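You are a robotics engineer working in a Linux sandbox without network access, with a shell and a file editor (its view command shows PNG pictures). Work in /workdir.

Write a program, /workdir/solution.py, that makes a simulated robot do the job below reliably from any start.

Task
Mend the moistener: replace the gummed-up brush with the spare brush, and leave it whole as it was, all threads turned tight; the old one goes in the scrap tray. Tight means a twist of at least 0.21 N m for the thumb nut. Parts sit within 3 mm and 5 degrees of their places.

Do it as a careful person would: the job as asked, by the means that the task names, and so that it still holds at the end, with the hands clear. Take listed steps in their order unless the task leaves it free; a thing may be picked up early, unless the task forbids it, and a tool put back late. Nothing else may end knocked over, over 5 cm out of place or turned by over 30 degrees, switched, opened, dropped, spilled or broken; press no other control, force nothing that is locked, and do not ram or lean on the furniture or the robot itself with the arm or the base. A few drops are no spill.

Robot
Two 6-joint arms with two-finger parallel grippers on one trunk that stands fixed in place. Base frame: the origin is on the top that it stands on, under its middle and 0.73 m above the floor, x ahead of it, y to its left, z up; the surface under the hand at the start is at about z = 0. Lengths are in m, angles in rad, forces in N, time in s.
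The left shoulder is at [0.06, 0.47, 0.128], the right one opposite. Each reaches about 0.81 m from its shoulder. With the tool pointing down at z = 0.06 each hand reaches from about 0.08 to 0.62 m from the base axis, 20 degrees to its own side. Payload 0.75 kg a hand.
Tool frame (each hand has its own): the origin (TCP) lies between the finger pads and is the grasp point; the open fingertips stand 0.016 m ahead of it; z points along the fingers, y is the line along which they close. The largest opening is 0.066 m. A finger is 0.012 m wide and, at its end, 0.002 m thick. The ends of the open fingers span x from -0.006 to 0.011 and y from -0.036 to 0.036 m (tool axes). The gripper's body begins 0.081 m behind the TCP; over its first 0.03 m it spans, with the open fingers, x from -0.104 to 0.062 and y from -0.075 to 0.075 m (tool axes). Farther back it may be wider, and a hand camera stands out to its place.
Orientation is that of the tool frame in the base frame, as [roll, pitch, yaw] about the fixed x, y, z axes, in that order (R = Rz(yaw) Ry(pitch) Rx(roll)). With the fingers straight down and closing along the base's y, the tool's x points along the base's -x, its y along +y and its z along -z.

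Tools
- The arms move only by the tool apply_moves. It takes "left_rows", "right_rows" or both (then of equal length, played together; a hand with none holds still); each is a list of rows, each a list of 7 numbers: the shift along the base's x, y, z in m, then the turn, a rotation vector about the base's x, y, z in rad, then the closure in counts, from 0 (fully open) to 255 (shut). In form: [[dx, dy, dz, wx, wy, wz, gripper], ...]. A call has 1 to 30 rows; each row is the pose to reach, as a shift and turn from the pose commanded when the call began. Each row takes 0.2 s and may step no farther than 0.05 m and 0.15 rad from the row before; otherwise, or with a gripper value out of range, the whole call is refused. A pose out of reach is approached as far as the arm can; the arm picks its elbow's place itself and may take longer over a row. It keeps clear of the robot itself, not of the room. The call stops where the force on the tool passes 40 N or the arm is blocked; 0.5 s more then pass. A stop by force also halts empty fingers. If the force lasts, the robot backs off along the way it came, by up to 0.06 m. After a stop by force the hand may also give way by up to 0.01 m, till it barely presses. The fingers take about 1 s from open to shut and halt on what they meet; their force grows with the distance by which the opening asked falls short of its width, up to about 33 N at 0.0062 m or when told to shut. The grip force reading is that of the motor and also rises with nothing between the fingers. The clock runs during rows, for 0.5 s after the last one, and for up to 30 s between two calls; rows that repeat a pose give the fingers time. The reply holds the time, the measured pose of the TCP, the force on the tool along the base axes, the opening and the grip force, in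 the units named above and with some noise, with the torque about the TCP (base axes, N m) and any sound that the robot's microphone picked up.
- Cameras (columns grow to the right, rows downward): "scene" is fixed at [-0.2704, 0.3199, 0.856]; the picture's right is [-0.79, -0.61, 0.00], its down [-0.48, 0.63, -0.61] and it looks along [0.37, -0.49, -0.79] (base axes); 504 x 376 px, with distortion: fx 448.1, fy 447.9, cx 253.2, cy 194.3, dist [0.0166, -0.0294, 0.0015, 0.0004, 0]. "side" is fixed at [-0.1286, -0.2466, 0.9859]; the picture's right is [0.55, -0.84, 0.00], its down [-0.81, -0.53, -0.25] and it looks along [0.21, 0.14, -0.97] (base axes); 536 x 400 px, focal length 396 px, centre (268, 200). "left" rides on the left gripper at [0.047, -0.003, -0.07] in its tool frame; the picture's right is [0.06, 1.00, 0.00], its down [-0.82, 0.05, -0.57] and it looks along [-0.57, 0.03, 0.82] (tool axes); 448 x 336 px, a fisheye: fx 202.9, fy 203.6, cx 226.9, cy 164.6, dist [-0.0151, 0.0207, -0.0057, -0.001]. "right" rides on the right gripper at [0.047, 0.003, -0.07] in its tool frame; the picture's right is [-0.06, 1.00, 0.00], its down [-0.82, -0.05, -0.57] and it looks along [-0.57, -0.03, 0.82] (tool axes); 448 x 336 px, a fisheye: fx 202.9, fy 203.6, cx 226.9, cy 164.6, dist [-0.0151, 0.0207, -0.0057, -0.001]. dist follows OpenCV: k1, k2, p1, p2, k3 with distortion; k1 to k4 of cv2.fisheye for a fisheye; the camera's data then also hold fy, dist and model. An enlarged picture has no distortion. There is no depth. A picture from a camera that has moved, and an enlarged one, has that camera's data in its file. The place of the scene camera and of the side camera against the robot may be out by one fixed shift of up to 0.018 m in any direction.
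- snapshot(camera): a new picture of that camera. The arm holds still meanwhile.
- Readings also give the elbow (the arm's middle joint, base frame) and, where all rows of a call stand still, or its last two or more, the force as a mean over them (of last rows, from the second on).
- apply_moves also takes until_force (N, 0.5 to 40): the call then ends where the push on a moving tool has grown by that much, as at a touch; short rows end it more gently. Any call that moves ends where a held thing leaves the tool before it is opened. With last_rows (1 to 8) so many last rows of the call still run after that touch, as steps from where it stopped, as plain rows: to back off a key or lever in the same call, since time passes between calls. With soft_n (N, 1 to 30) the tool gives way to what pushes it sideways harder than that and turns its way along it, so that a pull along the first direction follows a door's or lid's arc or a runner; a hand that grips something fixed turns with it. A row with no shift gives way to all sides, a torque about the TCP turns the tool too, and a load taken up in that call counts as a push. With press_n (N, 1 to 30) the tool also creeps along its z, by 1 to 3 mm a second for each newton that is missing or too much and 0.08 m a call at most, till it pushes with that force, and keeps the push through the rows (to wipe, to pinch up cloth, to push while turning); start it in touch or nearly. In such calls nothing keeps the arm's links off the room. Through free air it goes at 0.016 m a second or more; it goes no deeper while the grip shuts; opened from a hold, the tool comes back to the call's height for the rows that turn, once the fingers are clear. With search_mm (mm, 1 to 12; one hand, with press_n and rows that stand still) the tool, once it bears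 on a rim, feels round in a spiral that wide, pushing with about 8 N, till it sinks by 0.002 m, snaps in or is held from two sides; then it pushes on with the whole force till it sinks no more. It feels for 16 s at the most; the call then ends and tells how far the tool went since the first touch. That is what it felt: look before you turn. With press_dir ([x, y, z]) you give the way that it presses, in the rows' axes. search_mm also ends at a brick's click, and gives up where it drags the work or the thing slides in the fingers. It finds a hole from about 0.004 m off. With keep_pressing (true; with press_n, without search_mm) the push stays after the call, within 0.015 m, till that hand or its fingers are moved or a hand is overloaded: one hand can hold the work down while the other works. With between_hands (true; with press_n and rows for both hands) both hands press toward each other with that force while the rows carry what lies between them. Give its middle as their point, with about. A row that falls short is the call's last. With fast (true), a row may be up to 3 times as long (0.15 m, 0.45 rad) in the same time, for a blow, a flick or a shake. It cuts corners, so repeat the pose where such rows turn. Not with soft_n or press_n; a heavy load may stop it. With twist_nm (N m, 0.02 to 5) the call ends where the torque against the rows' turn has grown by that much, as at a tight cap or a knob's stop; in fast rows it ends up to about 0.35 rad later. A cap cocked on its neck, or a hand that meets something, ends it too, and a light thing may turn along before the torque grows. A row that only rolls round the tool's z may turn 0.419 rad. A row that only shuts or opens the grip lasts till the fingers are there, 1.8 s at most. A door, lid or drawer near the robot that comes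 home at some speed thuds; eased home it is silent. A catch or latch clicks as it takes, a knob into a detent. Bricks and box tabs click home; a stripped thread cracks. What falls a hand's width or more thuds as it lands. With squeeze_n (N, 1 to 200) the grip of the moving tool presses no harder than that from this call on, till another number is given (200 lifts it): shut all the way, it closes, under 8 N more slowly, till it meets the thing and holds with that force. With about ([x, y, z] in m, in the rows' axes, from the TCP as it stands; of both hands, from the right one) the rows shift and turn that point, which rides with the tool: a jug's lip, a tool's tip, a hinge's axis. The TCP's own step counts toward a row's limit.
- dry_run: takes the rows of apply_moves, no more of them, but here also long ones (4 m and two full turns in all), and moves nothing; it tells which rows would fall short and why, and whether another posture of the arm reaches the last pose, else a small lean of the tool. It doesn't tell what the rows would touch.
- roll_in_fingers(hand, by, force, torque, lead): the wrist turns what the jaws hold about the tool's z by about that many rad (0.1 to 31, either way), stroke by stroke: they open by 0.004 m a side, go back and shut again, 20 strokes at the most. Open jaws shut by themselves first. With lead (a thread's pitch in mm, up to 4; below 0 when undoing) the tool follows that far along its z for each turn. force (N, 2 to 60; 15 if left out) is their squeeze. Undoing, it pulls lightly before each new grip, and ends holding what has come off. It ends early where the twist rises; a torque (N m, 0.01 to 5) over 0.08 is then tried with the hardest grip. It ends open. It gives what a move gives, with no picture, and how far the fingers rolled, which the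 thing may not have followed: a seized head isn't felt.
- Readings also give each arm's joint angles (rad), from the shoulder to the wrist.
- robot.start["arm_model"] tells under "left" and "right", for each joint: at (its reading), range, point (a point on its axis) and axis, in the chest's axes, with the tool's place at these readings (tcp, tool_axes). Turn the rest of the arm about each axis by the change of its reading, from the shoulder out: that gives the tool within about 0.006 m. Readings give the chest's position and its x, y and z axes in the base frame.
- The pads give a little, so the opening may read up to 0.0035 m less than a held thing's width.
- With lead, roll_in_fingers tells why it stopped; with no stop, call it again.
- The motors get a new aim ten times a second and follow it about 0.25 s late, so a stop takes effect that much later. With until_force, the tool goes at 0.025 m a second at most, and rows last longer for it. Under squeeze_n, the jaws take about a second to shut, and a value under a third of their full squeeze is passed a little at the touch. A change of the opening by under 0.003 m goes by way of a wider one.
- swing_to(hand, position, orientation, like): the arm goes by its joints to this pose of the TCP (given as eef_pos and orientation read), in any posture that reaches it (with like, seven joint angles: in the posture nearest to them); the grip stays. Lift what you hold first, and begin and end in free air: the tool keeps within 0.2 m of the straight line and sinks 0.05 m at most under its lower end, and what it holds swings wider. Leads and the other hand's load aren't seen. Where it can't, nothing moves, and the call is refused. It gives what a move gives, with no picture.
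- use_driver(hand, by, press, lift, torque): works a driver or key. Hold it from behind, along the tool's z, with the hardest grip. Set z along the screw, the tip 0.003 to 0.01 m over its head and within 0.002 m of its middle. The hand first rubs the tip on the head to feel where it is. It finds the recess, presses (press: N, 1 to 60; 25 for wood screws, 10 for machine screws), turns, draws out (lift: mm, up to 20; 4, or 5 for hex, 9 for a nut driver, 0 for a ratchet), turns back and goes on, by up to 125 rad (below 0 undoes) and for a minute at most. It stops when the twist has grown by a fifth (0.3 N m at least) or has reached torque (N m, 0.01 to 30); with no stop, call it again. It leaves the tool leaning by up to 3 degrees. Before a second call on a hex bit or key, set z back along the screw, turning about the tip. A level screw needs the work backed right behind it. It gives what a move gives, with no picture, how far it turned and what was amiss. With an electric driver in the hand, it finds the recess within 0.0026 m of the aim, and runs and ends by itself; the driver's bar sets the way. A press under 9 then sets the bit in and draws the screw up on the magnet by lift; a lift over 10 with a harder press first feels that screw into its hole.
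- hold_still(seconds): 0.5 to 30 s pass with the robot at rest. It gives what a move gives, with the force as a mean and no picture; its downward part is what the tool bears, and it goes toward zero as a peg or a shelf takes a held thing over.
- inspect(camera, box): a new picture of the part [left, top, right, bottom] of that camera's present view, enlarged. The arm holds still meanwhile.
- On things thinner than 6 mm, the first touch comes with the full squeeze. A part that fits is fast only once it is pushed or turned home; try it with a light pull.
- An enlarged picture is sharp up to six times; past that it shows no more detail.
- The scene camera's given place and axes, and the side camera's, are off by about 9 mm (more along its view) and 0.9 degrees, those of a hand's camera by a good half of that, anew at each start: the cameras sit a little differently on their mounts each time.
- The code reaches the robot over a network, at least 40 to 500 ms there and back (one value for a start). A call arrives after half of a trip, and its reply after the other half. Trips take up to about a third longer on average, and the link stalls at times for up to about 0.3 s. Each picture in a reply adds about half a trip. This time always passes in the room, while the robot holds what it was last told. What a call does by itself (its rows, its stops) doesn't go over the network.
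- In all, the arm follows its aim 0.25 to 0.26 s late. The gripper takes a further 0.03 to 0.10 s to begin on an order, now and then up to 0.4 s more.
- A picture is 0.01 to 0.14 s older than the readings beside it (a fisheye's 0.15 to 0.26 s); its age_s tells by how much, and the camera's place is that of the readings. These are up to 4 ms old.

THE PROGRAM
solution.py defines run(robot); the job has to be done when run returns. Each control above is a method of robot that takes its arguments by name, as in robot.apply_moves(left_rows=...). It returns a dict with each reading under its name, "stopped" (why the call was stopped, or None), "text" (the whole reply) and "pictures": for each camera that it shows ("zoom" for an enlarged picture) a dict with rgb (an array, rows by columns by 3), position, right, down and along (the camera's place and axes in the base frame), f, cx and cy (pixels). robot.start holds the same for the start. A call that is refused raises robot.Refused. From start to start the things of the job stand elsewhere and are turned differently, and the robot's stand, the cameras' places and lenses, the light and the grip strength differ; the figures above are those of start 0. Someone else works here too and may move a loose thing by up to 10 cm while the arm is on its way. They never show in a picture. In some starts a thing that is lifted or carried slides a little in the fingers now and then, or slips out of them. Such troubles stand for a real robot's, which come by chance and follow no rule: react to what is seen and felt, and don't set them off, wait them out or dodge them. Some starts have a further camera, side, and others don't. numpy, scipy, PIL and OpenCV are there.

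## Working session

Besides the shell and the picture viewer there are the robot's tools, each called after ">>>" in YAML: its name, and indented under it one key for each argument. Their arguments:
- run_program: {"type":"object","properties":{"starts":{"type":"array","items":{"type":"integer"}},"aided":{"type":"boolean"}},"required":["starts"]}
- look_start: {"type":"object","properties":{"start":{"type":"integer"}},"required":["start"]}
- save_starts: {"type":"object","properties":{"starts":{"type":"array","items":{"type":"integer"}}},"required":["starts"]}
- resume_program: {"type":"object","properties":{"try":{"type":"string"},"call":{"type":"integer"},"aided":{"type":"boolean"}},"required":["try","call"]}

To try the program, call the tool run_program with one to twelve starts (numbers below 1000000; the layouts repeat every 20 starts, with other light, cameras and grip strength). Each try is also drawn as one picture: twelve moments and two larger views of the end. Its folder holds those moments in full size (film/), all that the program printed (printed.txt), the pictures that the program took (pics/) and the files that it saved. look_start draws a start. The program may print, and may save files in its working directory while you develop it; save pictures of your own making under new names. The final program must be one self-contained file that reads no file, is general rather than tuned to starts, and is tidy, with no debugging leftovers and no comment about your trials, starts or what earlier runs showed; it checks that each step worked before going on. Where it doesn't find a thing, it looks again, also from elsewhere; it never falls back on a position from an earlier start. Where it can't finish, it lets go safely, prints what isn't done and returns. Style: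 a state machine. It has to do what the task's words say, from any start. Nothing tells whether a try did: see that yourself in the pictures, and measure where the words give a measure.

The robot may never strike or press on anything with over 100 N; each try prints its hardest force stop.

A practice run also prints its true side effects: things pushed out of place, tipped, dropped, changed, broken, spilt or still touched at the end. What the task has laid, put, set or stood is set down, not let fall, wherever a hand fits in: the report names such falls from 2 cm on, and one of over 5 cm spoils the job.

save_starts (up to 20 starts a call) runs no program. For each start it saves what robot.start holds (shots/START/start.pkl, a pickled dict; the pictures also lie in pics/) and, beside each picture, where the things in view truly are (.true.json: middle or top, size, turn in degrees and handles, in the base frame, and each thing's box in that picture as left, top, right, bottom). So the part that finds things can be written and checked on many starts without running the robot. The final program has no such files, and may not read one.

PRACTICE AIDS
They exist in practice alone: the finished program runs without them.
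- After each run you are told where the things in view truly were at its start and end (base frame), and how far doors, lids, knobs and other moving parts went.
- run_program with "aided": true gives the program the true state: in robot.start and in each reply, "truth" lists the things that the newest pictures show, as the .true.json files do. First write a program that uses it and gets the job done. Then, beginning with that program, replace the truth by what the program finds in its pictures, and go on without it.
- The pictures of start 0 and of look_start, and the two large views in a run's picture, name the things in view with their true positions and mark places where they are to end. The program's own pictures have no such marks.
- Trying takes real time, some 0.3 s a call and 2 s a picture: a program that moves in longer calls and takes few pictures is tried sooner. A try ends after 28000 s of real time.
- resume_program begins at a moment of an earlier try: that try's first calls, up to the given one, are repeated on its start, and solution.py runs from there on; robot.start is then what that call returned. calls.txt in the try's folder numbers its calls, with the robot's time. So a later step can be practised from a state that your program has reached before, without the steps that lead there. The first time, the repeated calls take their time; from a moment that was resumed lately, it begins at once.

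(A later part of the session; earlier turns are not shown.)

```bash
cd /workdir && sed -n 1,420p solution.py
```

```text
"""Mend the moistener: exchange its gummed-up brush for the spare one, and put it together again.

The parts are found, and followed in the fingers, by fitting solid models of them to the cameras' pictures. The arms
are set by the moistener, which is fixed to the bench. The state machine, Job, runs through

    survey -> search -> sweep -> undo_nut -> park (nut, plate) -> scrap -> seat (spare, plate, nut) -> tighten -> finish

and comes back to the state plan after each of these, which picks the next one from how things then stand. So a part
that has slipped or been moved is sought again, and a step that has failed is tried anew.
"""
from collections import Counter, namedtuple
from itertools import product

import cv2
import numpy as np
from scipy import ndimage
from scipy.spatial.transform import Rotation


# ---------------------------------------------------------------- geometry

def rot(vector):
    return cv2.Rodrigues(np.asarray(vector, float))[0]


def rotvec(matrix):
    return Rotation.from_matrix(matrix[:3, :3]).as_rotvec()


def frame(position=(0, 0, 0), rotation=None):
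    T = np.eye(4)
    T[:3, 3] = position
    if rotation is not None:
        T[:3, :3] = rotation
    return T


def inv(T):
    return frame(-T[:3, :3].T @ T[:3, 3], T[:3, :3].T)


def apply(T, points):
    return np.asarray(points, float) @ T[:3, :3].T + T[:3, 3]


def apply_all(poses, points):
    """The points at each of many poses, shaped (points, poses, 3)."""
    return np.einsum('kij,nj->nki', poses[:, :3, :3], points) + poses[:, :3, 3]


def unit(v):
    v = np.asarray(v, float)
    return v / np.maximum(np.linalg.norm(v, axis=-1, keepdims=True), 1e-12)


def yawed(angle):
    return rot([0, 0, angle])


def pointing_down(yaw):
    """Tool axes with the fingers down and the hand camera looking toward the heading yaw."""
    return yawed(yaw) @ np.diag([-1.0, 1.0, -1.0])


def difference(A, B):
    """Shift and turn, in the common axes, that lead from pose B to pose A."""
    return np.r_[A[:3, 3] - B[:3, 3], rotvec(A[:3, :3] @ B[:3, :3].T)]


def moved(T, step):
    return frame(T[:3, 3] + step[:3], rot(step[3:]) @ T[:3, :3])


def raised(pose, height):
    return frame([0, 0, height]) @ pose


def backed(hand, distance):
    return hand @ frame([0, 0, -distance])


def tilt(pose):
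    return np.arccos(np.clip(pose[2, 2], -1, 1))


def heading_of(pose):
    return np.arctan2(pose[1, 0], pose[0, 0])


class Chain:
    """Kinematics of one arm, from the robot's own description."""
    JOINTS = [0, 1, 3, 4, 5, 6]

    def __init__(self, model, chest):
        pick = lambda key: np.array(model[key], float)[self.JOINTS]
        self.at, self.range = pick('at'), pick('range')
        self.points = apply(chest, pick('point'))
        self.axes = unit(pick('axis') @ chest[:3, :3].T)
        axes = Rotation.from_matrix(np.array(model['tool_axes']).T).as_matrix()
        self.home = chest @ frame(model['tcp'], axes)

    def forward(self, q, jacobian=False):
        T, lines = np.eye(4), []
        for point, axis, angle in zip(self.points, self.axes, q - self.at):
            lines.append((apply(T, point), T[:3, :3] @ axis))
            R = rot(axis * angle)
            T = T @ frame(point - R @ point, R)
        T = T @ self.home
        if not jacobian:
            return T
        return T, np.array([np.r_[np.cross(a, T[:3, 3] - p), a] for p, a in lines]).T

    def inverse(self, T, q):
        """Joint angles near q for the pose T, and whether they reach it."""
        q = np.array(q, float)
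        for _ in range(60):
            now, J = self.forward(q, True)
            error = difference(T, now)
            if np.abs(error).max() < 1e-6:
                return q, True
            step = J.T @ np.linalg.solve(J @ J.T + 1e-6 * np.eye(6), error)
            step *= min(1.0, 0.3 / max(np.abs(step).max(), 1e-9))
            q = np.clip(q + step, self.range[:, 0], self.range[:, 1])
        return q, False


# ---------------------------------------------------------------- cameras

# From the logarithms of red, green and blue to brightness, warmth and greenness.
TO_TINT = np.array([[1 / 3, 1.0, -0.5], [1 / 3, 0.0, 1.0], [1 / 3, -1.0, -0.5]])


class View:
    """One picture with its lens. pose is the camera's place in the base frame, as reported unless it is known better;
    an enlarged picture takes the bench's colour from the whole picture."""

    def __init__(self, picture, pose=None, whole=None):
        self.rgb = np.asarray(picture['rgb'])
        self.height, self.width = self.rgb.shape[:2]
        axes = np.array([picture['right'], picture['down'], picture['along']], float).T
        self.pose = frame(picture['position'], Rotation.from_matrix(axes).as_matrix()) if pose is None else pose
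        self.focal = np.array([picture['f'], picture.get('fy', picture['f'])], float)
        self.centre = np.array([picture['cx'], picture['cy']], float)
        self.fisheye = picture.get('model') == 'fisheye'
        self.dist = np.array(picture.get('dist', [0.0] * 5), float)
        self.log = np.log(self.rgb.astype(np.float32) + 16.0)
        self.bench = self.bench_colour() if whole is None else whole.bench

    def grid(self, step):
        return np.stack(np.meshgrid(np.arange(0, self.width, step), np.arange(0, self.height, step)), -1).astype(float)

    def bench_colour(self):
        pixels = self.grid(6)
        slope = self.rays(pixels) @ self.pose[2, :3]
        colours = self.log[::6, ::6][self.shows(pixels) & (slope < np.median(slope))]
        light = colours.mean(1)
        return np.median(colours[light >= np.percentile(light, 45)], 0)

    def blurred(self, sigma):
        return cv2.GaussianBlur(self.log, (0, 0), sigma)

    def tints(self):
        return (self.blurred(0.7) - self.bench) @ TO_TINT

    def project(self, points):
        """Pixels of points given in the camera's axes."""
        x, y, z = np.moveaxis(np.asarray(points, float), -1, 0)
        k = self.dist
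        if self.fisheye:
            radius = np.maximum(np.hypot(x, y), 1e-12)
            a = np.arctan2(radius, z)
            scale = a * (1 + k[0] * a ** 2 + k[1] * a ** 4 + k[2] * a ** 6 + k[3] * a ** 8) / radius
            u, v = x * scale, y * scale
        else:
            z = np.maximum(z, 1e-4)
            x, y = x / z, y / z
            r2 = np.minimum(x * x + y * y, 1.5)
            scale = 1 + k[0] * r2 + k[1] * r2 ** 2 + k[4] * r2 ** 3
            u = x * scale + 2 * k[2] * x * y + k[3] * (r2 + 2 * x * x)
            v = y * scale + k[2] * (r2 + 2 * y * y) + 2 * k[3] * x * y
        return np.stack([u, v], -1) * self.focal + self.centre

    def rays(self, pixels):
        """Unit rays, in the camera's axes, through pixels."""
        pixels = np.asarray(pixels, float)
        plain = (pixels - self.centre) / self.focal
        for _ in range(6):
            angle = np.maximum(np.linalg.norm(plain, axis=-1, keepdims=True), 1e-9)
            if self.fisheye:
                rays = np.concatenate([plain / angle * np.sin(angle), np.cos(angle)], -1)
            else:
                rays = unit(np.concatenate([plain, np.ones_like(angle)], -1))
            plain = plain + (pixels - self.project(rays)) / self.focal
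        return rays

    def shows(self, pixels, margin=2.0):
        inside = (pixels > margin).all(-1) & (pixels < np.array([self.width, self.height]) - 1 - margin).all(-1)
        if self.fisheye:
            inside &= np.linalg.norm((pixels - self.centre) / self.focal, axis=-1) < 1.08
        return inside

    def sample(self, image, pixels):
        pixels = np.asarray(pixels, np.float32)
        return cv2.remap(image, pixels[..., 0], pixels[..., 1], cv2.INTER_LINEAR, borderMode=cv2.BORDER_REPLICATE)


# ---------------------------------------------------------------- fitting solid models to edges

# Each material against the bench, in log units: brightness, warmth, greenness, and how far the brightness strays.
MATERIALS = {
    'bench': (0.0, 0.0, 0.0, 0.25), 'blue': (-1.05, -0.7, -0.13, 0.35), 'steel': (0.05, -0.02, 0.0, 1.0),
    'ferrule': (-0.4, 0.0, 0.0, 0.6), 'yellow': (-0.35, 1.35, 0.46, 0.4), 'red': (-0.68, 1.15, -0.43, 0.3),
    'brass': (-0.9, 1.0, 0.33, 0.4), 'cream': (-0.2, 0.28, 0.065, 0.5), 'gum': (-1.1, 0.56, -0.025, 0.4),
    'black': (-1.2, -0.07, -0.02, 0.3), 'white': (0.08, 0.0, 0.0, 0.5), 'bore': (-1.4, 1.0, -0.4, 0.4),
    'tuft': (0.1, 0.28, 0.065, 0.1), 'sheen': (-0.62, -0.06, -0.02, 0.4), 'hidden': (-2.0, 0.0, 0.0, 0.1)}
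MATERIAL = {name: index for index, name in enumerate(MATERIALS)}
TINTS, STRAY = np.array(list(MATERIALS.values()))[:, :3], np.array(list(MATERIALS.values()))[:, 3]
TONES = TINTS @ np.linalg.inv(TO_TINT)
MODEL_ERROR = 0.00015
GOOD_FIT = 0.45                                     # the least share of an outline that a picture must bear out


class Solid:
    """A convex solid between two outlines with equally many corners; trust weighs its edges."""

    def __init__(self, lower, upper, material, trust=1.0):
        count = len(lower)
        self.corners = np.vstack([lower, upper])
        self.material, self.trust = MATERIAL[material], trust
        ring, after = np.arange(count), (np.arange(count) + 1) % count
        self.edges = np.vstack([np.c_[ring, after], np.c_[ring, after] + count, np.c_[ring, ring + count]])
        faces = [ring, ring + count] + [[a, b, b + count, a + count] for a, b in zip(ring, after)]
        planes = []
        for face in faces:
            points = self.corners[face]
            middle = points.mean(0)
            normal = unit(np.cross(points - middle, np.roll(points, -1, 0) - middle).sum(0))
            normal *= np.sign(normal @ (middle - self.corners.mean(0)))
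            planes.append(np.r_[normal, (self.corners @ normal).max()])
        self.planes = np.array(planes)
        self.middle = self.corners.mean(0)
        self.radius = np.linalg.norm(self.corners - self.middle, axis=1).max()

    def depth(self, origin, rays):
        """Distance along each ray to the solid (inf where it misses), and how squarely the ray meets it."""
        result, square = np.full(len(rays), np.inf), np.ones(len(rays))
        offset = self.middle - origin
        near = np.flatnonzero(offset @ offset - (rays @ offset) ** 2 < self.radius ** 2)
        if len(near):
            rate = rays[near] @ self.planes[:, :3].T
            rate[np.abs(rate) < 1e-12] = 1e-12
            reach = (self.planes[:, 3] - self.planes[:, :3] @ origin) / rate
            face = np.arange(len(near)), np.where(rate < 0, reach, -np.inf).argmax(1)
            leave = np.where(rate > 0, reach, np.inf).min(1)
            result[near] = np.where((reach[face] < leave) & (reach[face] > 0), reach[face], np.inf)
            square[near] = -rate[face]
        return result, square


def prism(outline, bottom, top, material, trust=1.0, at=(0, 0)):
    outline = np.asarray(outline, float) + at
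    level = np.ones((len(outline), 1))
    return Solid(np.hstack([outline, level * bottom]), np.hstack([outline, level * top]), material, trust)


def oblong(half_x, half_y, radius=0.0):
    if not radius:
        return np.array([[half_x, half_y], [-half_x, half_y], [-half_x, -half_y], [half_x, -half_y]])
    arcs = []
    for quarter, centre in enumerate(oblong(half_x - radius, half_y - radius)):
        angles = (quarter + np.linspace(0, 1, 4)) * np.pi / 2
        arcs.append(centre + radius * np.c_[np.cos(angles), np.sin(angles)])
    return np.vstack(arcs)


def disc(radius, corners=16):
    angles = np.arange(corners) * 2 * np.pi / corners
    return radius * np.c_[np.cos(angles), np.sin(angles)]


def corners(solids):
    return np.vstack([solid.corners for solid in solids])


def cast(scene, rays):
    """Depth and material of what each ray meets first; scene lists (solids, pose in the camera)."""
    depth, material, square = np.full(len(rays), np.inf), np.zeros(len(rays), int), np.ones(len(rays))
    for solids, pose in scene:
        origin, local = inv(pose)[:3, 3], rays @ pose[:3, :3]
        for solid in solids:
            reach, angle = solid.depth(origin, local)
            nearer = reach < depth
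            depth[nearer], material[nearer], square[nearer] = reach[nearer], solid.material, angle[nearer]
    for name, grazing in (('black', 0.2), ('blue', 0.15)):
        material[(material == MATERIAL[name]) & (square < grazing)] = MATERIAL['sheen']
    return depth, material


class Outline:
    """The points of a body's edges that a view should show, with the colour step expected at each."""

    def __init__(self, view, solids, pose, others=(), spacing=5.0):
        self.view = view
        first = np.vstack([s.corners[s.edges[:, 0]] for s in solids])
        second = np.vstack([s.corners[s.edges[:, 1]] for s in solids])
        trust = np.concatenate([np.full(len(s.edges), s.trust) for s in solids])
        ends = [np.clip(view.project(apply(pose, p)), -300, 800) for p in (first, second)]
        length = np.linalg.norm(ends[0] - ends[1], axis=1)
        counts = np.where((trust > 0) & (length > 1.5), np.clip(length / spacing, 1, 80), 0).astype(int)
        edge = np.repeat(np.arange(len(counts)), counts)
        share = (np.arange(len(edge)) - np.repeat(np.cumsum(counts) - counts, counts) + 0.5) / counts[edge]
        self.edge, self.weight = edge, trust[edge]
        self.along = unit(second - first)[edge]
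        self.points = first[edge] + (second - first)[edge] * share[:, None]
        self.step = np.zeros((len(edge), 3))
        self.stray = np.zeros(len(edge))
        seen = apply(pose, self.points)
        self.flaw = MODEL_ERROR / self.weight * view.focal[0] / np.linalg.norm(seen, axis=1)
        self.keep(view.shows(view.project(seen), 3) & (seen[:, 2] > 0.01))
        if not len(self.points):
            return
        self.grain = max(1.0, np.median(self.flaw))
        pixels, normals = self.place(pose)
        scene = [(solids, pose)] + list(others)
        seen = apply(pose, self.points)
        distance = np.linalg.norm(seen, axis=1)
        rays = np.vstack([unit(seen), view.rays(pixels + 0.7 * normals), view.rays(pixels - 0.7 * normals)])
        depth, material = (a.reshape(3, -1) for a in cast(scene, rays))
        self.step = TONES[material[1]] - TONES[material[2]]
        self.stray = np.hypot(STRAY[material[1]], STRAY[material[2]])
        self.keep((depth[0] > distance - 0.0006) & (material[1] != material[2])
                  & (material[1:] != MATERIAL['hidden']).all(0))

    def keep(self, which):
        for name in ('edge', 'weight', 'flaw', 'along', 'points', 'step', 'stray'):
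            setattr(self, name, getattr(self, name)[which])

    def thinned(self):
        self.keep(np.arange(len(self.points)) % (1 + len(self.points) // 250) == 0)
        return self

    def place(self, pose):
        pixels = self.view.project(apply(pose, self.points))
        tangent = unit(self.view.project(apply(pose, self.points + 1e-4 * self.along)) - pixels)
        return pixels, np.c_[-tangent[:, 1], tangent[:, 0]]

    def likeness(self, steps):
        """How well colour steps, shaped (points, places, 3), match the expected ones: 0 to 1."""
        light, want_light = steps.mean(-1), self.step.mean(-1)[:, None]
        want_hue = self.step - want_light
        hue_size = np.linalg.norm(want_hue, axis=1)[:, None]
        hue = np.einsum('npc,nc->np', steps, unit(want_hue))
        sure = np.clip(np.abs(want_light) / (1.3 * self.stray[:, None] + 1e-6), 0, 1)
        light = sure * light * np.sign(want_light) + (1 - sure) * np.abs(light)
        hue_share = np.clip(hue_size / 0.7, 0, 1)
        strength = np.maximum((1 - 0.6 * hue_share) * light + 1.3 * hue_share * hue, 0)
        return strength / (strength + 0.25)

    def match(self, pose, reach):
        """Best edge within reach, in grains, of each point: its pixel, the normal there and its strength."""
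        pixels, normals = self.place(pose)
        offsets = np.arange(-int(2 * reach) - 4, int(2 * reach) + 5) * 0.5 * self.grain
        spots = pixels[:, None] + offsets[None, :, None] * normals[:, None]
        sideways = np.c_[normals[:, 1], -normals[:, 0]][:, None]
        colours = sum(self.view.sample(self.view.log, spots + k * sideways) for k in (-1.2, 0, 1.2)) / 3
        likeness = self.likeness((colours[:, 4:-2] + colours[:, 5:-1] + colours[:, 6:]
                                  - colours[:, 2:-4] - colours[:, 1:-5] - colours[:, :-6]) / 3)
        before, here, after, offsets = likeness[:, :-2], likeness[:, 1:-1], likeness[:, 2:], offsets[4:-4]
        nearness = np.exp(-0.5 * (offsets / (reach * self.grain)) ** 2)
        merit = np.where((here >= before) & (here > after), here, 0) * nearness
        best = np.arange(len(merit)), merit.argmax(1)
        a, b, c = before[best], here[best], after[best]
        peak = np.clip(0.5 * (a - c) / np.minimum(a - 2 * b + c, -1e-9), -0.5, 0.5)
        shift = offsets[best[1]] + 0.5 * self.grain * peak
        return pixels + shift[:, None] * normals, normals, np.where(merit[best] > 0, b, 0)

    def fitness(self, poses, gap):
        """A rough score for each of many nearby poses, from colour steps taken gap pixels to each side."""
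        soft = self.view.blurred(gap / 2.5)
        normals = self.place(poses[len(poses) // 2])[1][:, None]
        pixels = self.view.project(apply_all(poses, self.points))
        steps = self.view.sample(soft, pixels + gap * normals) - self.view.sample(soft, pixels - gap * normals)
        return self.weight @ (self.likeness(steps) * self.view.shows(pixels)) / self.weight.sum()

    def information(self, strength):
        """Weight of each matched point; those of one edge share the model's flaw there."""
        clear = np.clip(strength / 0.5, 0, 1) ** 2
        return clear / (1 / self.weight + np.bincount(self.edge, clear)[self.edge] * self.flaw ** 2)

    def agreement(self, pose):
        """For each point, how surely a fitting edge lies right on it: 0 to 1."""
        found, normals, strength = self.match(pose, 2.5)
        miss = ((found - self.place(pose)[0]) * normals).sum(1) / np.hypot(1.0, np.minimum(self.flaw, 1.5 * self.grain))
        return np.clip(strength / 0.35, 0, 1) * np.exp(-0.5 * miss ** 2)

    def backlit(self, pose):
        """Share of a dark body's outline that has the light bench right outside it."""
        if len(self.points) < 8:
            return 0.0
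        pixels, normals = self.place(pose)
        outside = pixels + 2.5 * np.sign(self.step.mean(1))[:, None] * normals
        return np.mean(self.view.sample(self.view.log, outside[:, None]).mean(-1) > self.view.bench.mean() - 0.6)


def nudged(pose, step, pivot):
    """The pose after a shift and a turn about pivot, all given in the body's own axes."""
    turn = rot(step[3:])
    return pose @ frame(step[:3] + pivot - turn @ pivot, turn)


def refine(views, solids, start, scene, doubt, reaches=(6, 4, 2.5, 2), prior=None, pivot=(0, 0, 0)):
    """Pose of a body, in a camera that took all the views, that lays its outline on the pictures' edges.

    scene lists what else is in sight; doubt is the spread of the prior along the body's axes.
    Returns the pose and the share of the outline that agrees with the pictures, in which telling edges count more."""
    pivot, doubt = np.asarray(pivot, float), np.asarray(doubt, float)
    prior = start if prior is None else prior
    offset = inv(prior) @ start
    step = np.r_[apply(offset, pivot) - pivot, rotvec(offset)]
    pose = start
```

```bash
cd /workdir && grep -n "^class \|^def \|    def " solution.py | sed -n 60,220p
```

```text
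552:def finger_pair(width, sections, material):
572:class Evidence:
575:    def __init__(self, view, scene):
591:    def patches(self, material):
598:    def read(self, table, skin, poses):
607:    def score(self, skin, poses):
611:    def colouring(self, skin, pose):
618:def skin_of(solids, pose, count=32):
634:def anneal(evidence, solids, pose, pivot, scene, looseness):
655:def hunt(view, solids, mark, turns, levels, looseness, scene, allowed):
695:def cloud(solids, spacing=0.008):
714:def hand_cloud(width):
718:def hand_pose(point, heading, lean=0.0):
723:def pinches(point, heading, leans, depth, width, cost=0.0):
728:def circle(count, whole=2 * np.pi):
742:class Thing:
748:    def __init__(self, name, solids, mark=None, holds=(), twins=1, rests=(), seat=None, levels=(), trim=(), aspect=0.0):
758:    def pose(self):
763:    def put(self, pose, host=None):
767:    def root(self):
771:    def lose(self):
775:    def lowest(self, pose):
778:    def turns(self, tips):
786:    def resting(self, turn, point):
792:class Bench:
796:    def __init__(self):
816:    def known(self, but=()):
819:    def group(self, thing):
823:    def scene(self, camera, but=()):
826:    def at(self, table, points):
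830:    def chart(self, sights):
854:    def intrusion(self, hands, points):
859:    def screened(self, eye, place):
864:    def relief(self, but=()):
874:    def gap(self, points, things):
884:    def overlap(self, thing, pose):
890:    def clearance(self, points, but, floor=0.0):
896:    def spots(self, thing, turn, count=12):
914:    def in_the_way(self, thing):
919:    def sort_in(self, thing):
937:class Setback(Exception):
941:class Dropped(Exception):
945:class Arm:
951:    def __init__(self, robot, name):
965:    def read(self, reply):
976:    def pose(self):
980:    def camera(self):
983:    def correct(self, camera):
992:    def solve(self, pose, near=None):
998:    def posture(self, pose):
1006:    def play(self, rows, push=False, sliding=None, **options):
1030:    def follow(self, poses, **options):
1041:    def roll(self, angle, rise=0.0, **options):
1049:    def within_limits(rows):
1058:    def line(self, goal, stride=0.025, **options):
1065:    def route(self, goal, bow, stride=0.03):
1077:    def trace(self, poses, **options):
1084:    def miss(self, goal, point=PAD):
1089:    def settle(self, goal, within=(0.0006, 0.0015, 0.01), point=PAD, tries=8):
1097:    def feel(self, goal, way=(0, 0, -1), step=0.004, force=10.0):
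1114:    def grip(self, width, **options):
1119:    def snapshot(self):
1122:    def zoom(self, whole, points, widest=0.8):
1133:    def fingers(self):
1136:    def calibrate(self):
1153:class Worker:
1157:    def __init__(self, robot):
1164:    def held(self):
1167:    def doubt(self, thing):
1172:    def measure(self, arm, things, guess, doubt, span=0.012, stray=None, detail=0.0):
1193:    def sight_moistener(self, arm, point, doubt=0.01, span=0.012, detail=0.0):
1203:    def sight(self, arm, thing, span=0.012):
1218:    def sight_held(self, thing):
1226:    def strain(self, arm, hand):
1238:    def bulk(self, arm):
1243:    def heights(self, arm, hands):
1250:    def fly(self, arm, goal):
1264:    def rest(self, arm):
1269:    def cross(self, arm, goal):
1277:    def usable_arms(self):
1280:    def hover(self, point, height, heading=0.0, arms=None):
1301:    def lookouts(self, arm):
1307:    def fixed_sights(self):
1312:    def sights_for(self, thing):
1324:    def candidates(self, thing, solids, sight, allowed, looseness=0.03):
1336:    def opening(self, thing, pose, hold):
1347:    def hidden(self, thing, hand):
1353:    def upright_first(self, hold, places):
1360:    def easiest(self, arm, thing, hold, places, bound=np.inf):
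1372:    def choose(self, thing, places):
1404:    def righting(self, thing, pose, bound=8.0):
1412:    def take(self, arm, thing, hold):
1443:    def lift(self, thing):
1455:    def let_go(self, thing):
1463:    def let_down(self, thing):
1469:    def set_down(self, thing, place):
1484:class Job(Worker):
1492:    def __init__(self, robot):
1498:    def run(self, state='survey'):
1510:    def left_to_do(self):
1518:    def next_step(self):
1546:    def plan(self):
1555:    def survey(self):
1568:    def search(self):
1585:    def confirm(self, thing, solids, rough):
1624:    def anchor(self, arm, heading, view):
1635:    def sweep(self):
1651:    def park(self):
1665:    def scrap(self):
1680:    def seat(self):
1699:    def insert(self, thing, place):
1719:    def review(self, arm, thing):
1730:    def stroke_start(self, arm, height, sense):
1738:    def come_to_nut(self, sense):
1749:    def grip_nut(self, arm, sense, squeeze):
1760:    def check_nut(self, arm):
1767:    def stroke(self, arm, sense, squeeze, **options):
1777:    def twist_home(self, arm):
1791:    def leave_nut(self, arm):
1795:    def undo_nut(self):
1813:    def tighten(self):
1829:    def finish(self):
1840:def run(robot):
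```

```bash
cd /workdir && n=$(grep -n "^class Job" solution.py | cut -d: -f1); sed -n "${n},\$p" solution.py | head -420
```

```text
class Job(Worker):
    """The state machine. Each state is a method that returns the name of the next one."""
    STROKE = np.radians(300)
    TIGHT, FIRM = 0.35, 0.5                     # twists at the wrist: safely over the 0.21 N m asked, and the aim
    NUDGES = 0.0012 * np.array([[0, 0], [0, 0], [1, 0], [-1, 0], [0, 1], [0, -1],
                                [1.5, 1.5], [-1.5, -1.5], [1.5, -1.5], [-1.5, 1.5]])
    TRIES = 12

    def __init__(self, robot):
        super().__init__(robot)
        self.subject, self.gummed, self.sights, self.tight = None, None, [], False
        self.suspect = None                                    # a seated part that may be what keeps the next one out
        self.visits = Counter()

    def run(self, state='survey'):
        while state:
            try:
                state = getattr(self, state)()
            except Dropped:
                print(f'The {self.held().name} slipped from the fingers.')
                self.held().lose()
                state = 'plan'
            except Exception as reason:
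                print(f'Setback in {state}: {reason}.')
                state = 'finish' if state == 'plan' else 'plan'

    def left_to_do(self):
        bench = self.bench
        steps = [(bench.old.host is bench.tray, 'the gummed-up brush is not in the scrap tray'),
                 (bench.spare.host is bench.tub, 'the spare brush is not in the moistener'),
                 (bench.plate.host is bench.tub, 'the keeper plate is not on'),
                 (self.tight, 'the thumb nut is not tight')]
        return [words for done, words in steps if not done]

    def next_step(self):
        """The state that is due, and the thing that it deals with."""
        bench, held = self.bench, self.held()
        tub, nut, plate, old, spare = bench.tub, bench.nut, bench.plate, bench.old, bench.spare
        if not self.sights:
            return 'survey', None
        if tub.pose is not None and old.seat is None:
            return 'sweep', None
        for thing in [tub, bench.tray] + bench.parts:
            if thing.pose is None:
                return 'search', thing.root
        if held:
            return 'scrap' if held is old else 'park', held
        for thing in bench.parts:
            if ((thing is not old and bench.in_the_way(thing))
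                    or (thing is self.stranded and thing.root not in (tub, bench.tray))):
                return 'park', thing
        if old.host is not bench.tray or spare.host is not tub:
            if nut.host is tub:
                return 'undo_nut', nut
            if plate.host is tub:
                return 'park', plate
            return ('seat', spare) if old.host is bench.tray else ('scrap', old)
        for thing in (plate, nut):
            if thing.host is not tub:
                return 'seat', thing
        return ('finish', None) if self.tight else ('tighten', nut)

    def plan(self):
        """Choose the next step from how things stand, unless it has been tried too often."""
        if self.suspect and not self.held():
            self.suspect.lose()
            self.suspect = None
        step = state, self.subject = self.next_step()
        self.visits[step] += 1
        return state if self.visits[step] <= self.TRIES else 'finish'

    def survey(self):
        """Open the hands, find their cameras' places, and take a first look at the bench."""
        for arm in self.arms:
            self.rest(arm)
            arm.grip(OPENING)
            clear = arm.calibrate() >= 0.72 or any(arm.calibrate() >= 0.72 for _ in self.lookouts(arm))
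            if not clear and arm.mount_merit < GOOD_FIT:
                raise Setback(f'the {arm.name} camera does not show the fingertips')
            self.rest(arm)
        self.sights = list(self.fixed_sights())
        self.bench.chart(self.sights)
        return 'plan'

    def search(self):
        """Look for a thing from one place after another."""
        bench, thing, tried = self.bench, self.subject, []
        solids = thing.solids + [solid for other in bench.group(thing)[1:]
                                 for solid in placed(other.solids, other.place)]
        reachable = lambda place: -0.05 < place[0] < 0.6 and abs(place[1]) < 0.62
        for sight in self.sights_for(thing):
            for rough, merit, _ in self.candidates(thing, solids, sight, reachable)[:4]:
                middle = apply(rough, thing.middle)
                if merit > 0.2 and all(np.linalg.norm(middle - other) > 0.05 for other in tried):
                    tried.append(middle)
                    if self.confirm(thing, solids, rough):
                        return 'plan'
        if thing is bench.stand and thing.last_seen is not None:
            bench.spare.put(None)
        raise Setback(f'the {thing.name} is not to be seen')

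    def confirm(self, thing, solids, rough):
        """Look closely where a thing seems to be, and take it as found if it is there."""
        bench, middle = self.bench, apply(rough, thing.middle)
        aspect = thing.aspect + (self.visits['search', thing] - 1) * np.pi / 2
        arm = self.hover(middle, 0.11, heading_of(rough) + aspect)
        if not arm:
            return False
        if thing in bench.parts and bench.gap(middle[None], [bench.tub]) < 0.05:
            self.sight_moistener(arm, middle)
        whole, fingers = arm.snapshot(), [arm.fingers()]
        near = lambda place: np.linalg.norm(place[:2] - middle[:2]) < 0.12
        looseness = 0.08 if thing is bench.tub else 0.03
        found = self.candidates(thing, solids, (whole, fingers), near, looseness)[:4]
        if not found:
            return False
        extent = 1.2 * corners(solids) - 0.2 * thing.middle
        views = [whole, arm.zoom(whole, apply(inv(arm.camera) @ found[0][0], extent))]
        if thing in bench.parts:
            found += self.candidates(thing, solids, (views[1], fingers), near)[:4]
        scene, fits = fingers + bench.scene(arm.camera), []
        for (start, merit, loose), reaches in product(found, [(4, 3, 2), (10, 7, 4, 3, 2)]):
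            pose, agreement = refine(views, solids + thing.trim, inv(arm.camera) @ start, scene,
                                     [0.01] * 3 + [loose, loose, 0.1], reaches, pivot=thing.middle)
            sunk = 0.0 if thing is bench.tub else bench.overlap(thing, arm.camera @ pose)
            fits.append((agreement + 0.5 * (merit - 0.6 * loose) - 15 * sunk, agreement - 8 * sunk, arm.camera @ pose))
        _, agreement, pose = max(fits, key=lambda fit: fit[0])
        if agreement < GOOD_FIT:
            return False
        thing.put(pose)
        if thing is bench.tub:
            self.anchor(arm, heading_of(rough), views[1])
        elif thing in bench.parts:
            bench.sort_in(thing)
        elif thing.last_seen is None:
            self.sights.append((whole, fingers))
        if thing.last_seen is None:
            bench.chart(self.sights)
        return True

    def anchor(self, arm, heading, view):
        """Level the moistener's pose, by which the arms are set from now on, and tell its darkest brush."""
        bench, seen = self.bench, self.bench.tub.pose
        tops = apply_all(np.array([inv(arm.camera) @ brush.pose for brush in bench.brushes]),
                         np.linspace([0, -0.025, 0.069], [0, 0.025, 0.069], 15))
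        self.gummed = bench.brushes[np.median(view.sample(view.log, view.project(tops)).mean(-1), 0).argmin()]
        self.gummed.solids = GUMMED_BRUSH
        level = frame(rotation=yawed(heading))
        bench.tub.put(frame([*(arm.pose[:3, 3] + apply(level, -apply(inv(seen), arm.pose[:3, 3])))[:2], 0.0]) @ level)
        arm.correct(bench.tub.pose @ inv(seen) @ arm.camera)

    def sweep(self):
        """Set both arms by the moistener, and map the bench from their cameras."""
        bench, sights = self.bench, []
        middle = apply(bench.tub.pose, bench.tub.middle)
        for arm in sorted(self.arms, key=lambda arm: arm in self.resting):
            if (self.hover(middle, 0.11, heading_of(bench.tub.pose), [arm])
                    and not self.sight_moistener(arm, middle, 0.03, 0.035)):
                raise Setback('the moistener does not look as it should')
            sights += [(arm.snapshot(), [arm.fingers()]), *self.lookouts(arm)]
        bench.old.put(self.gummed.pose, bench.tub)
        bench.old.seat = bench.spare.seat = self.gummed.place
        self.gummed.put(None)
        self.sights = sights
        bench.chart(sights)
        return 'plan'

    def park(self):
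        """Lay a part on the bare bench: upright and facing as on its seat, or else so that it can be righted next."""
        thing, places = self.subject, []
        for rest, yaw in product(thing.rests if tilt(thing.pose) > 0.2 else thing.rests[:1], circle(8)):
            for pose, cost in self.bench.spots(thing, self.bench.tub.pose[:3, :3] @ yaw @ rest):
                extra = 2.0 + self.righting(thing, pose) if tilt(rest) else 0.15 * abs(heading_of(yaw))
                places.append((pose, cost + extra))
        arm, hold, place = self.choose(thing, places)
        self.take(arm, thing, hold)
        self.set_down(thing, place)
        if tilt(place) > 0.1 and thing.pose is not None:
            thing.lose()
        return 'plan'

    def scrap(self):
        """Set the gummed-up brush down in the scrap tray."""
        old, tray = self.bench.old, self.bench.tray
        places = [(tray.pose @ old.resting(yaw @ rest, (0, 0, FLOOR_Z)), 0.2 * abs(yaw[1, 0]) + 0.3 * tilt(rest))
                  for rest in old.rests + [rest.T for rest in old.rests[1:]] for yaw in circle(4)]
        arm, hold, place = self.choose(old, places)
        place = inv(tray.pose) @ place
        self.take(arm, old, hold)
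        self.cross(arm, raised(tray.pose @ place, 0.055) @ inv(old.place))
        self.sight(arm, tray, 0.025)
        self.set_down(old, tray.pose @ place)
        if old.pose is not None:
            self.bench.sort_in(old)
        return 'plan'

    def seat(self):
        """Fetch a part and fit it into the moistener, having first looked at its seat with the empty hand."""
        thing, bench = self.subject, self.bench
        square = [twin for twin in thing.twins if abs(twin[0, 0] * twin[0, 1]) < 0.01]     # askew, edges run together
        arm, hold, place = self.choose(thing, [(bench.tub.pose @ thing.seat @ twin, 0.0) for twin in square])
        self.cross(arm, raised(place, 0.055) @ hold.pose)
        arm.grip(OPENING)
        if not self.sight_moistener(arm, place[:3, 3], span=0.025):
            raise Setback('the moistener does not look as it should')
        self.take(arm, thing, hold)
        self.cross(arm, raised(place, thing.levels[0]) @ inv(thing.place))
        if not any(self.insert(thing, frame([*nudge, 0]) @ place) for nudge in self.NUDGES):
            self.suspect = {bench.plate: bench.spare, bench.nut: bench.plate}.get(thing)
            raise Setback(f'the {thing.name} does not go in')
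        self.let_go(thing)
        thing.put(place)
        self.review(arm, thing)
        return 'plan'

    def insert(self, thing, place):
        """Lower a held part on its seat, looking again on the way. If it catches, draw it back and return False."""
        arm = thing.host
        hand = lambda level: raised(place, level) @ inv(thing.place)
        for level in thing.levels:
            if arm.feel(hand(level)) > 0.004:
                break
            self.sight_moistener(arm, place[:3, 3], 0.005, detail=0.015 if thing is self.bench.nut else 0.0)
            self.sight_held(thing)
            arm.settle(hand(level - 0.002), (0.0007, 0.003, 0.012), thing.place[:3, 3], 4)
        else:
            arm.feel(hand(-0.008))
        self.sight_held(thing)
        miss = thing.pose[:3, 3] - place[:3, 3]
        if np.linalg.norm(miss[:2]) < 0.0045 and miss[2] < 0.004:
            return True
        arm.line(raised(arm.pose, 0.012), 0.004)
        arm.line(hand(thing.levels[0] + 0.012), 0.008)
        return False

    def review(self, arm, thing):
        """See whether a part that has been let go sits on its seat."""
        middle = apply(thing.pose, thing.middle)
        self.sight_moistener(arm, middle, 0.005)
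        change = self.measure(arm, [thing], frame(middle, thing.pose[:3, :3]), [0.004] * 3 + [0.1, 0.03, 0.03],
                              stray=[0, 0.012, 0.012, 0.4, 0, 0])
        if change is None:
            return thing.lose()
        thing.put(change @ thing.pose)
        self.bench.sort_in(thing)

    def stroke_start(self, arm, height, sense):
        """The pose over the stud from which the wrist can roll a whole stroke; sense is 1 to undo and -1 to tighten."""
        hand = frame(apply(self.bench.tub.pose, [0, STUD_Y, height]), pointing_down(0.0))
        joints = arm.posture(hand)
        if joints is None:
            raise Setback(f'the stud is out of reach of the {arm.name} hand')
        return hand @ frame(rotation=yawed(sense * self.STROKE / 2 - joints[5]))

    def come_to_nut(self, sense):
        """Bring the hand that suits best over the thumb nut, ready for a stroke; returns its arm."""
        top = apply(self.bench.nut.pose, [0, 0, 0.02])
        arm = min(self.arms, key=lambda arm: self.strain(arm, hand_pose(top, 0.0)) - arm.side * top[1])
        self.cross(arm, self.stroke_start(arm, 0.13, sense))
        arm.grip(0.045)
        self.sight(arm, self.bench.nut, 0.025)
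        arm.line(self.stroke_start(arm, 0.105, sense), 0.012)
        self.sight_moistener(arm, top, 0.005, detail=0.02)
        return arm

    def grip_nut(self, arm, sense, squeeze):
        """Take the nut anew, with the wrist turned back for a whole stroke."""
        if arm.width < 0.035:
            arm.grip(0.04)
            if arm.roll(arm.joints[5] - sense * self.STROKE / 2)['stopped']:
                self.leave_nut(arm)
                raise Setback('the open fingers met the thumb nut')
        arm.settle(self.stroke_start(arm, self.bench.nut.place[2, 3] + 0.032, sense), (0.001, 0.0015, 0.015), tries=4)
        arm.grip(0.0, squeeze_n=squeeze)
        self.check_nut(arm)

    def check_nut(self, arm):
        """Unless the fingers are right across the nut, take the hand away and have the nut sought anew."""
        if abs(arm.width - NUT_HOLDS[0].width) > 0.0035:
            self.leave_nut(arm)
            self.bench.nut.lose()
            raise Setback('the fingers are off the thumb nut')

    def stroke(self, arm, sense, squeeze, **options):
        """Turn the nut by a stroke and note how far it has gone; returns whether the stroke was stopped."""
        self.grip_nut(arm, sense, squeeze)
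        nut, before = self.bench.nut, arm.joints[5]
        stopped = arm.roll(sense * self.STROKE, push=True, **options)['stopped']
        rise = LEAD * (before - arm.joints[5]) / (2 * np.pi)
        nut.place[2, 3] = np.clip(nut.place[2, 3] + rise, NUT_Z, NUT_Z + THREAD)
        self.check_nut(arm)
        return bool(stopped)

    def twist_home(self, arm):
        """Turn the nut on in small steps, with the hardest grip, until it is firm; returns the twist reached."""
        self.grip_nut(arm, -1, 200)
        reached = 0.0
        for _ in range(40):
            before = arm.twist
            if arm.roll(-0.04, push=True)['stopped']:
                break
            self.check_nut(arm)
            reached = max(reached, (before + arm.twist) / 2)
            if reached > self.FIRM:
                break
        return reached

    def leave_nut(self, arm):
        arm.grip(0.045)
        arm.line(raised(arm.pose, 0.035), 0.012)

    def undo_nut(self):
        """Turn the nut back, stroke by stroke, until it can be lifted off its stud."""
        nut, tub = self.bench.nut, self.bench.tub
        self.tight = False
        arm = self.come_to_nut(1)
        for _ in range(14):
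            if self.stroke(arm, 1, 200):
                break
            if nut.place[2, 3] >= NUT_Z + THREAD:
                place = nut.place
                nut.host, nut.place = arm, frame([0, 0, arm.pose[2, 3] - place[2, 3]], pointing_down(0.0))
                arm.load_width = arm.width
                if self.lift(nut):
                    return 'plan'
                nut.host, nut.place, arm.load_width = tub, place, 0.0
        self.leave_nut(arm)
        raise Setback('the thumb nut does not come off')

    def tighten(self):
        """Run the nut down with a moderate grip until it bears, then twist it home with the hardest one."""
        nut = self.bench.nut
        arm = self.come_to_nut(-1)
        bears = any(self.stroke(arm, -1, 18, rise=-0.002, twist_nm=0.12) for _ in range(11))
        twist = self.twist_home(arm) if bears and nut.place[2, 3] < NUT_Z + 0.003 else 0.0
        self.leave_nut(arm)
        change = self.measure(arm, [nut], frame(apply(nut.pose, nut.middle)), [0.001, 0.001, 0.004] + [0.01] * 3,
                              stray=[0, 0, 0.009, 0, 0, 0])
        if change is not None:
            nut.place[2, 3] = np.clip((change @ nut.pose)[2, 3], NUT_Z, NUT_Z + THREAD)
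        self.tight = twist > self.TIGHT and nut.place[2, 3] < NUT_Z + 0.004
        if not self.tight and (not bears or self.visits['tighten', nut] % 3 == 0):
            return 'undo_nut'
        return 'plan'

    def finish(self):
        """Leave nothing in the hands, take them out of the way and tell what is not done."""
        steps = [lambda: self.let_down(self.held())] if self.held() else []
        for step in steps + [lambda arm=arm: self.rest(arm) for arm in self.arms]:
            try:
                step()
            except Exception as reason:
                print(f'Setback in finish: {reason}.')
        print('Not done: ' + '; '.join(self.left_to_do()) + '.' if self.left_to_do() else 'The moistener is mended.')


def run(robot):
    Job(robot).run()
```

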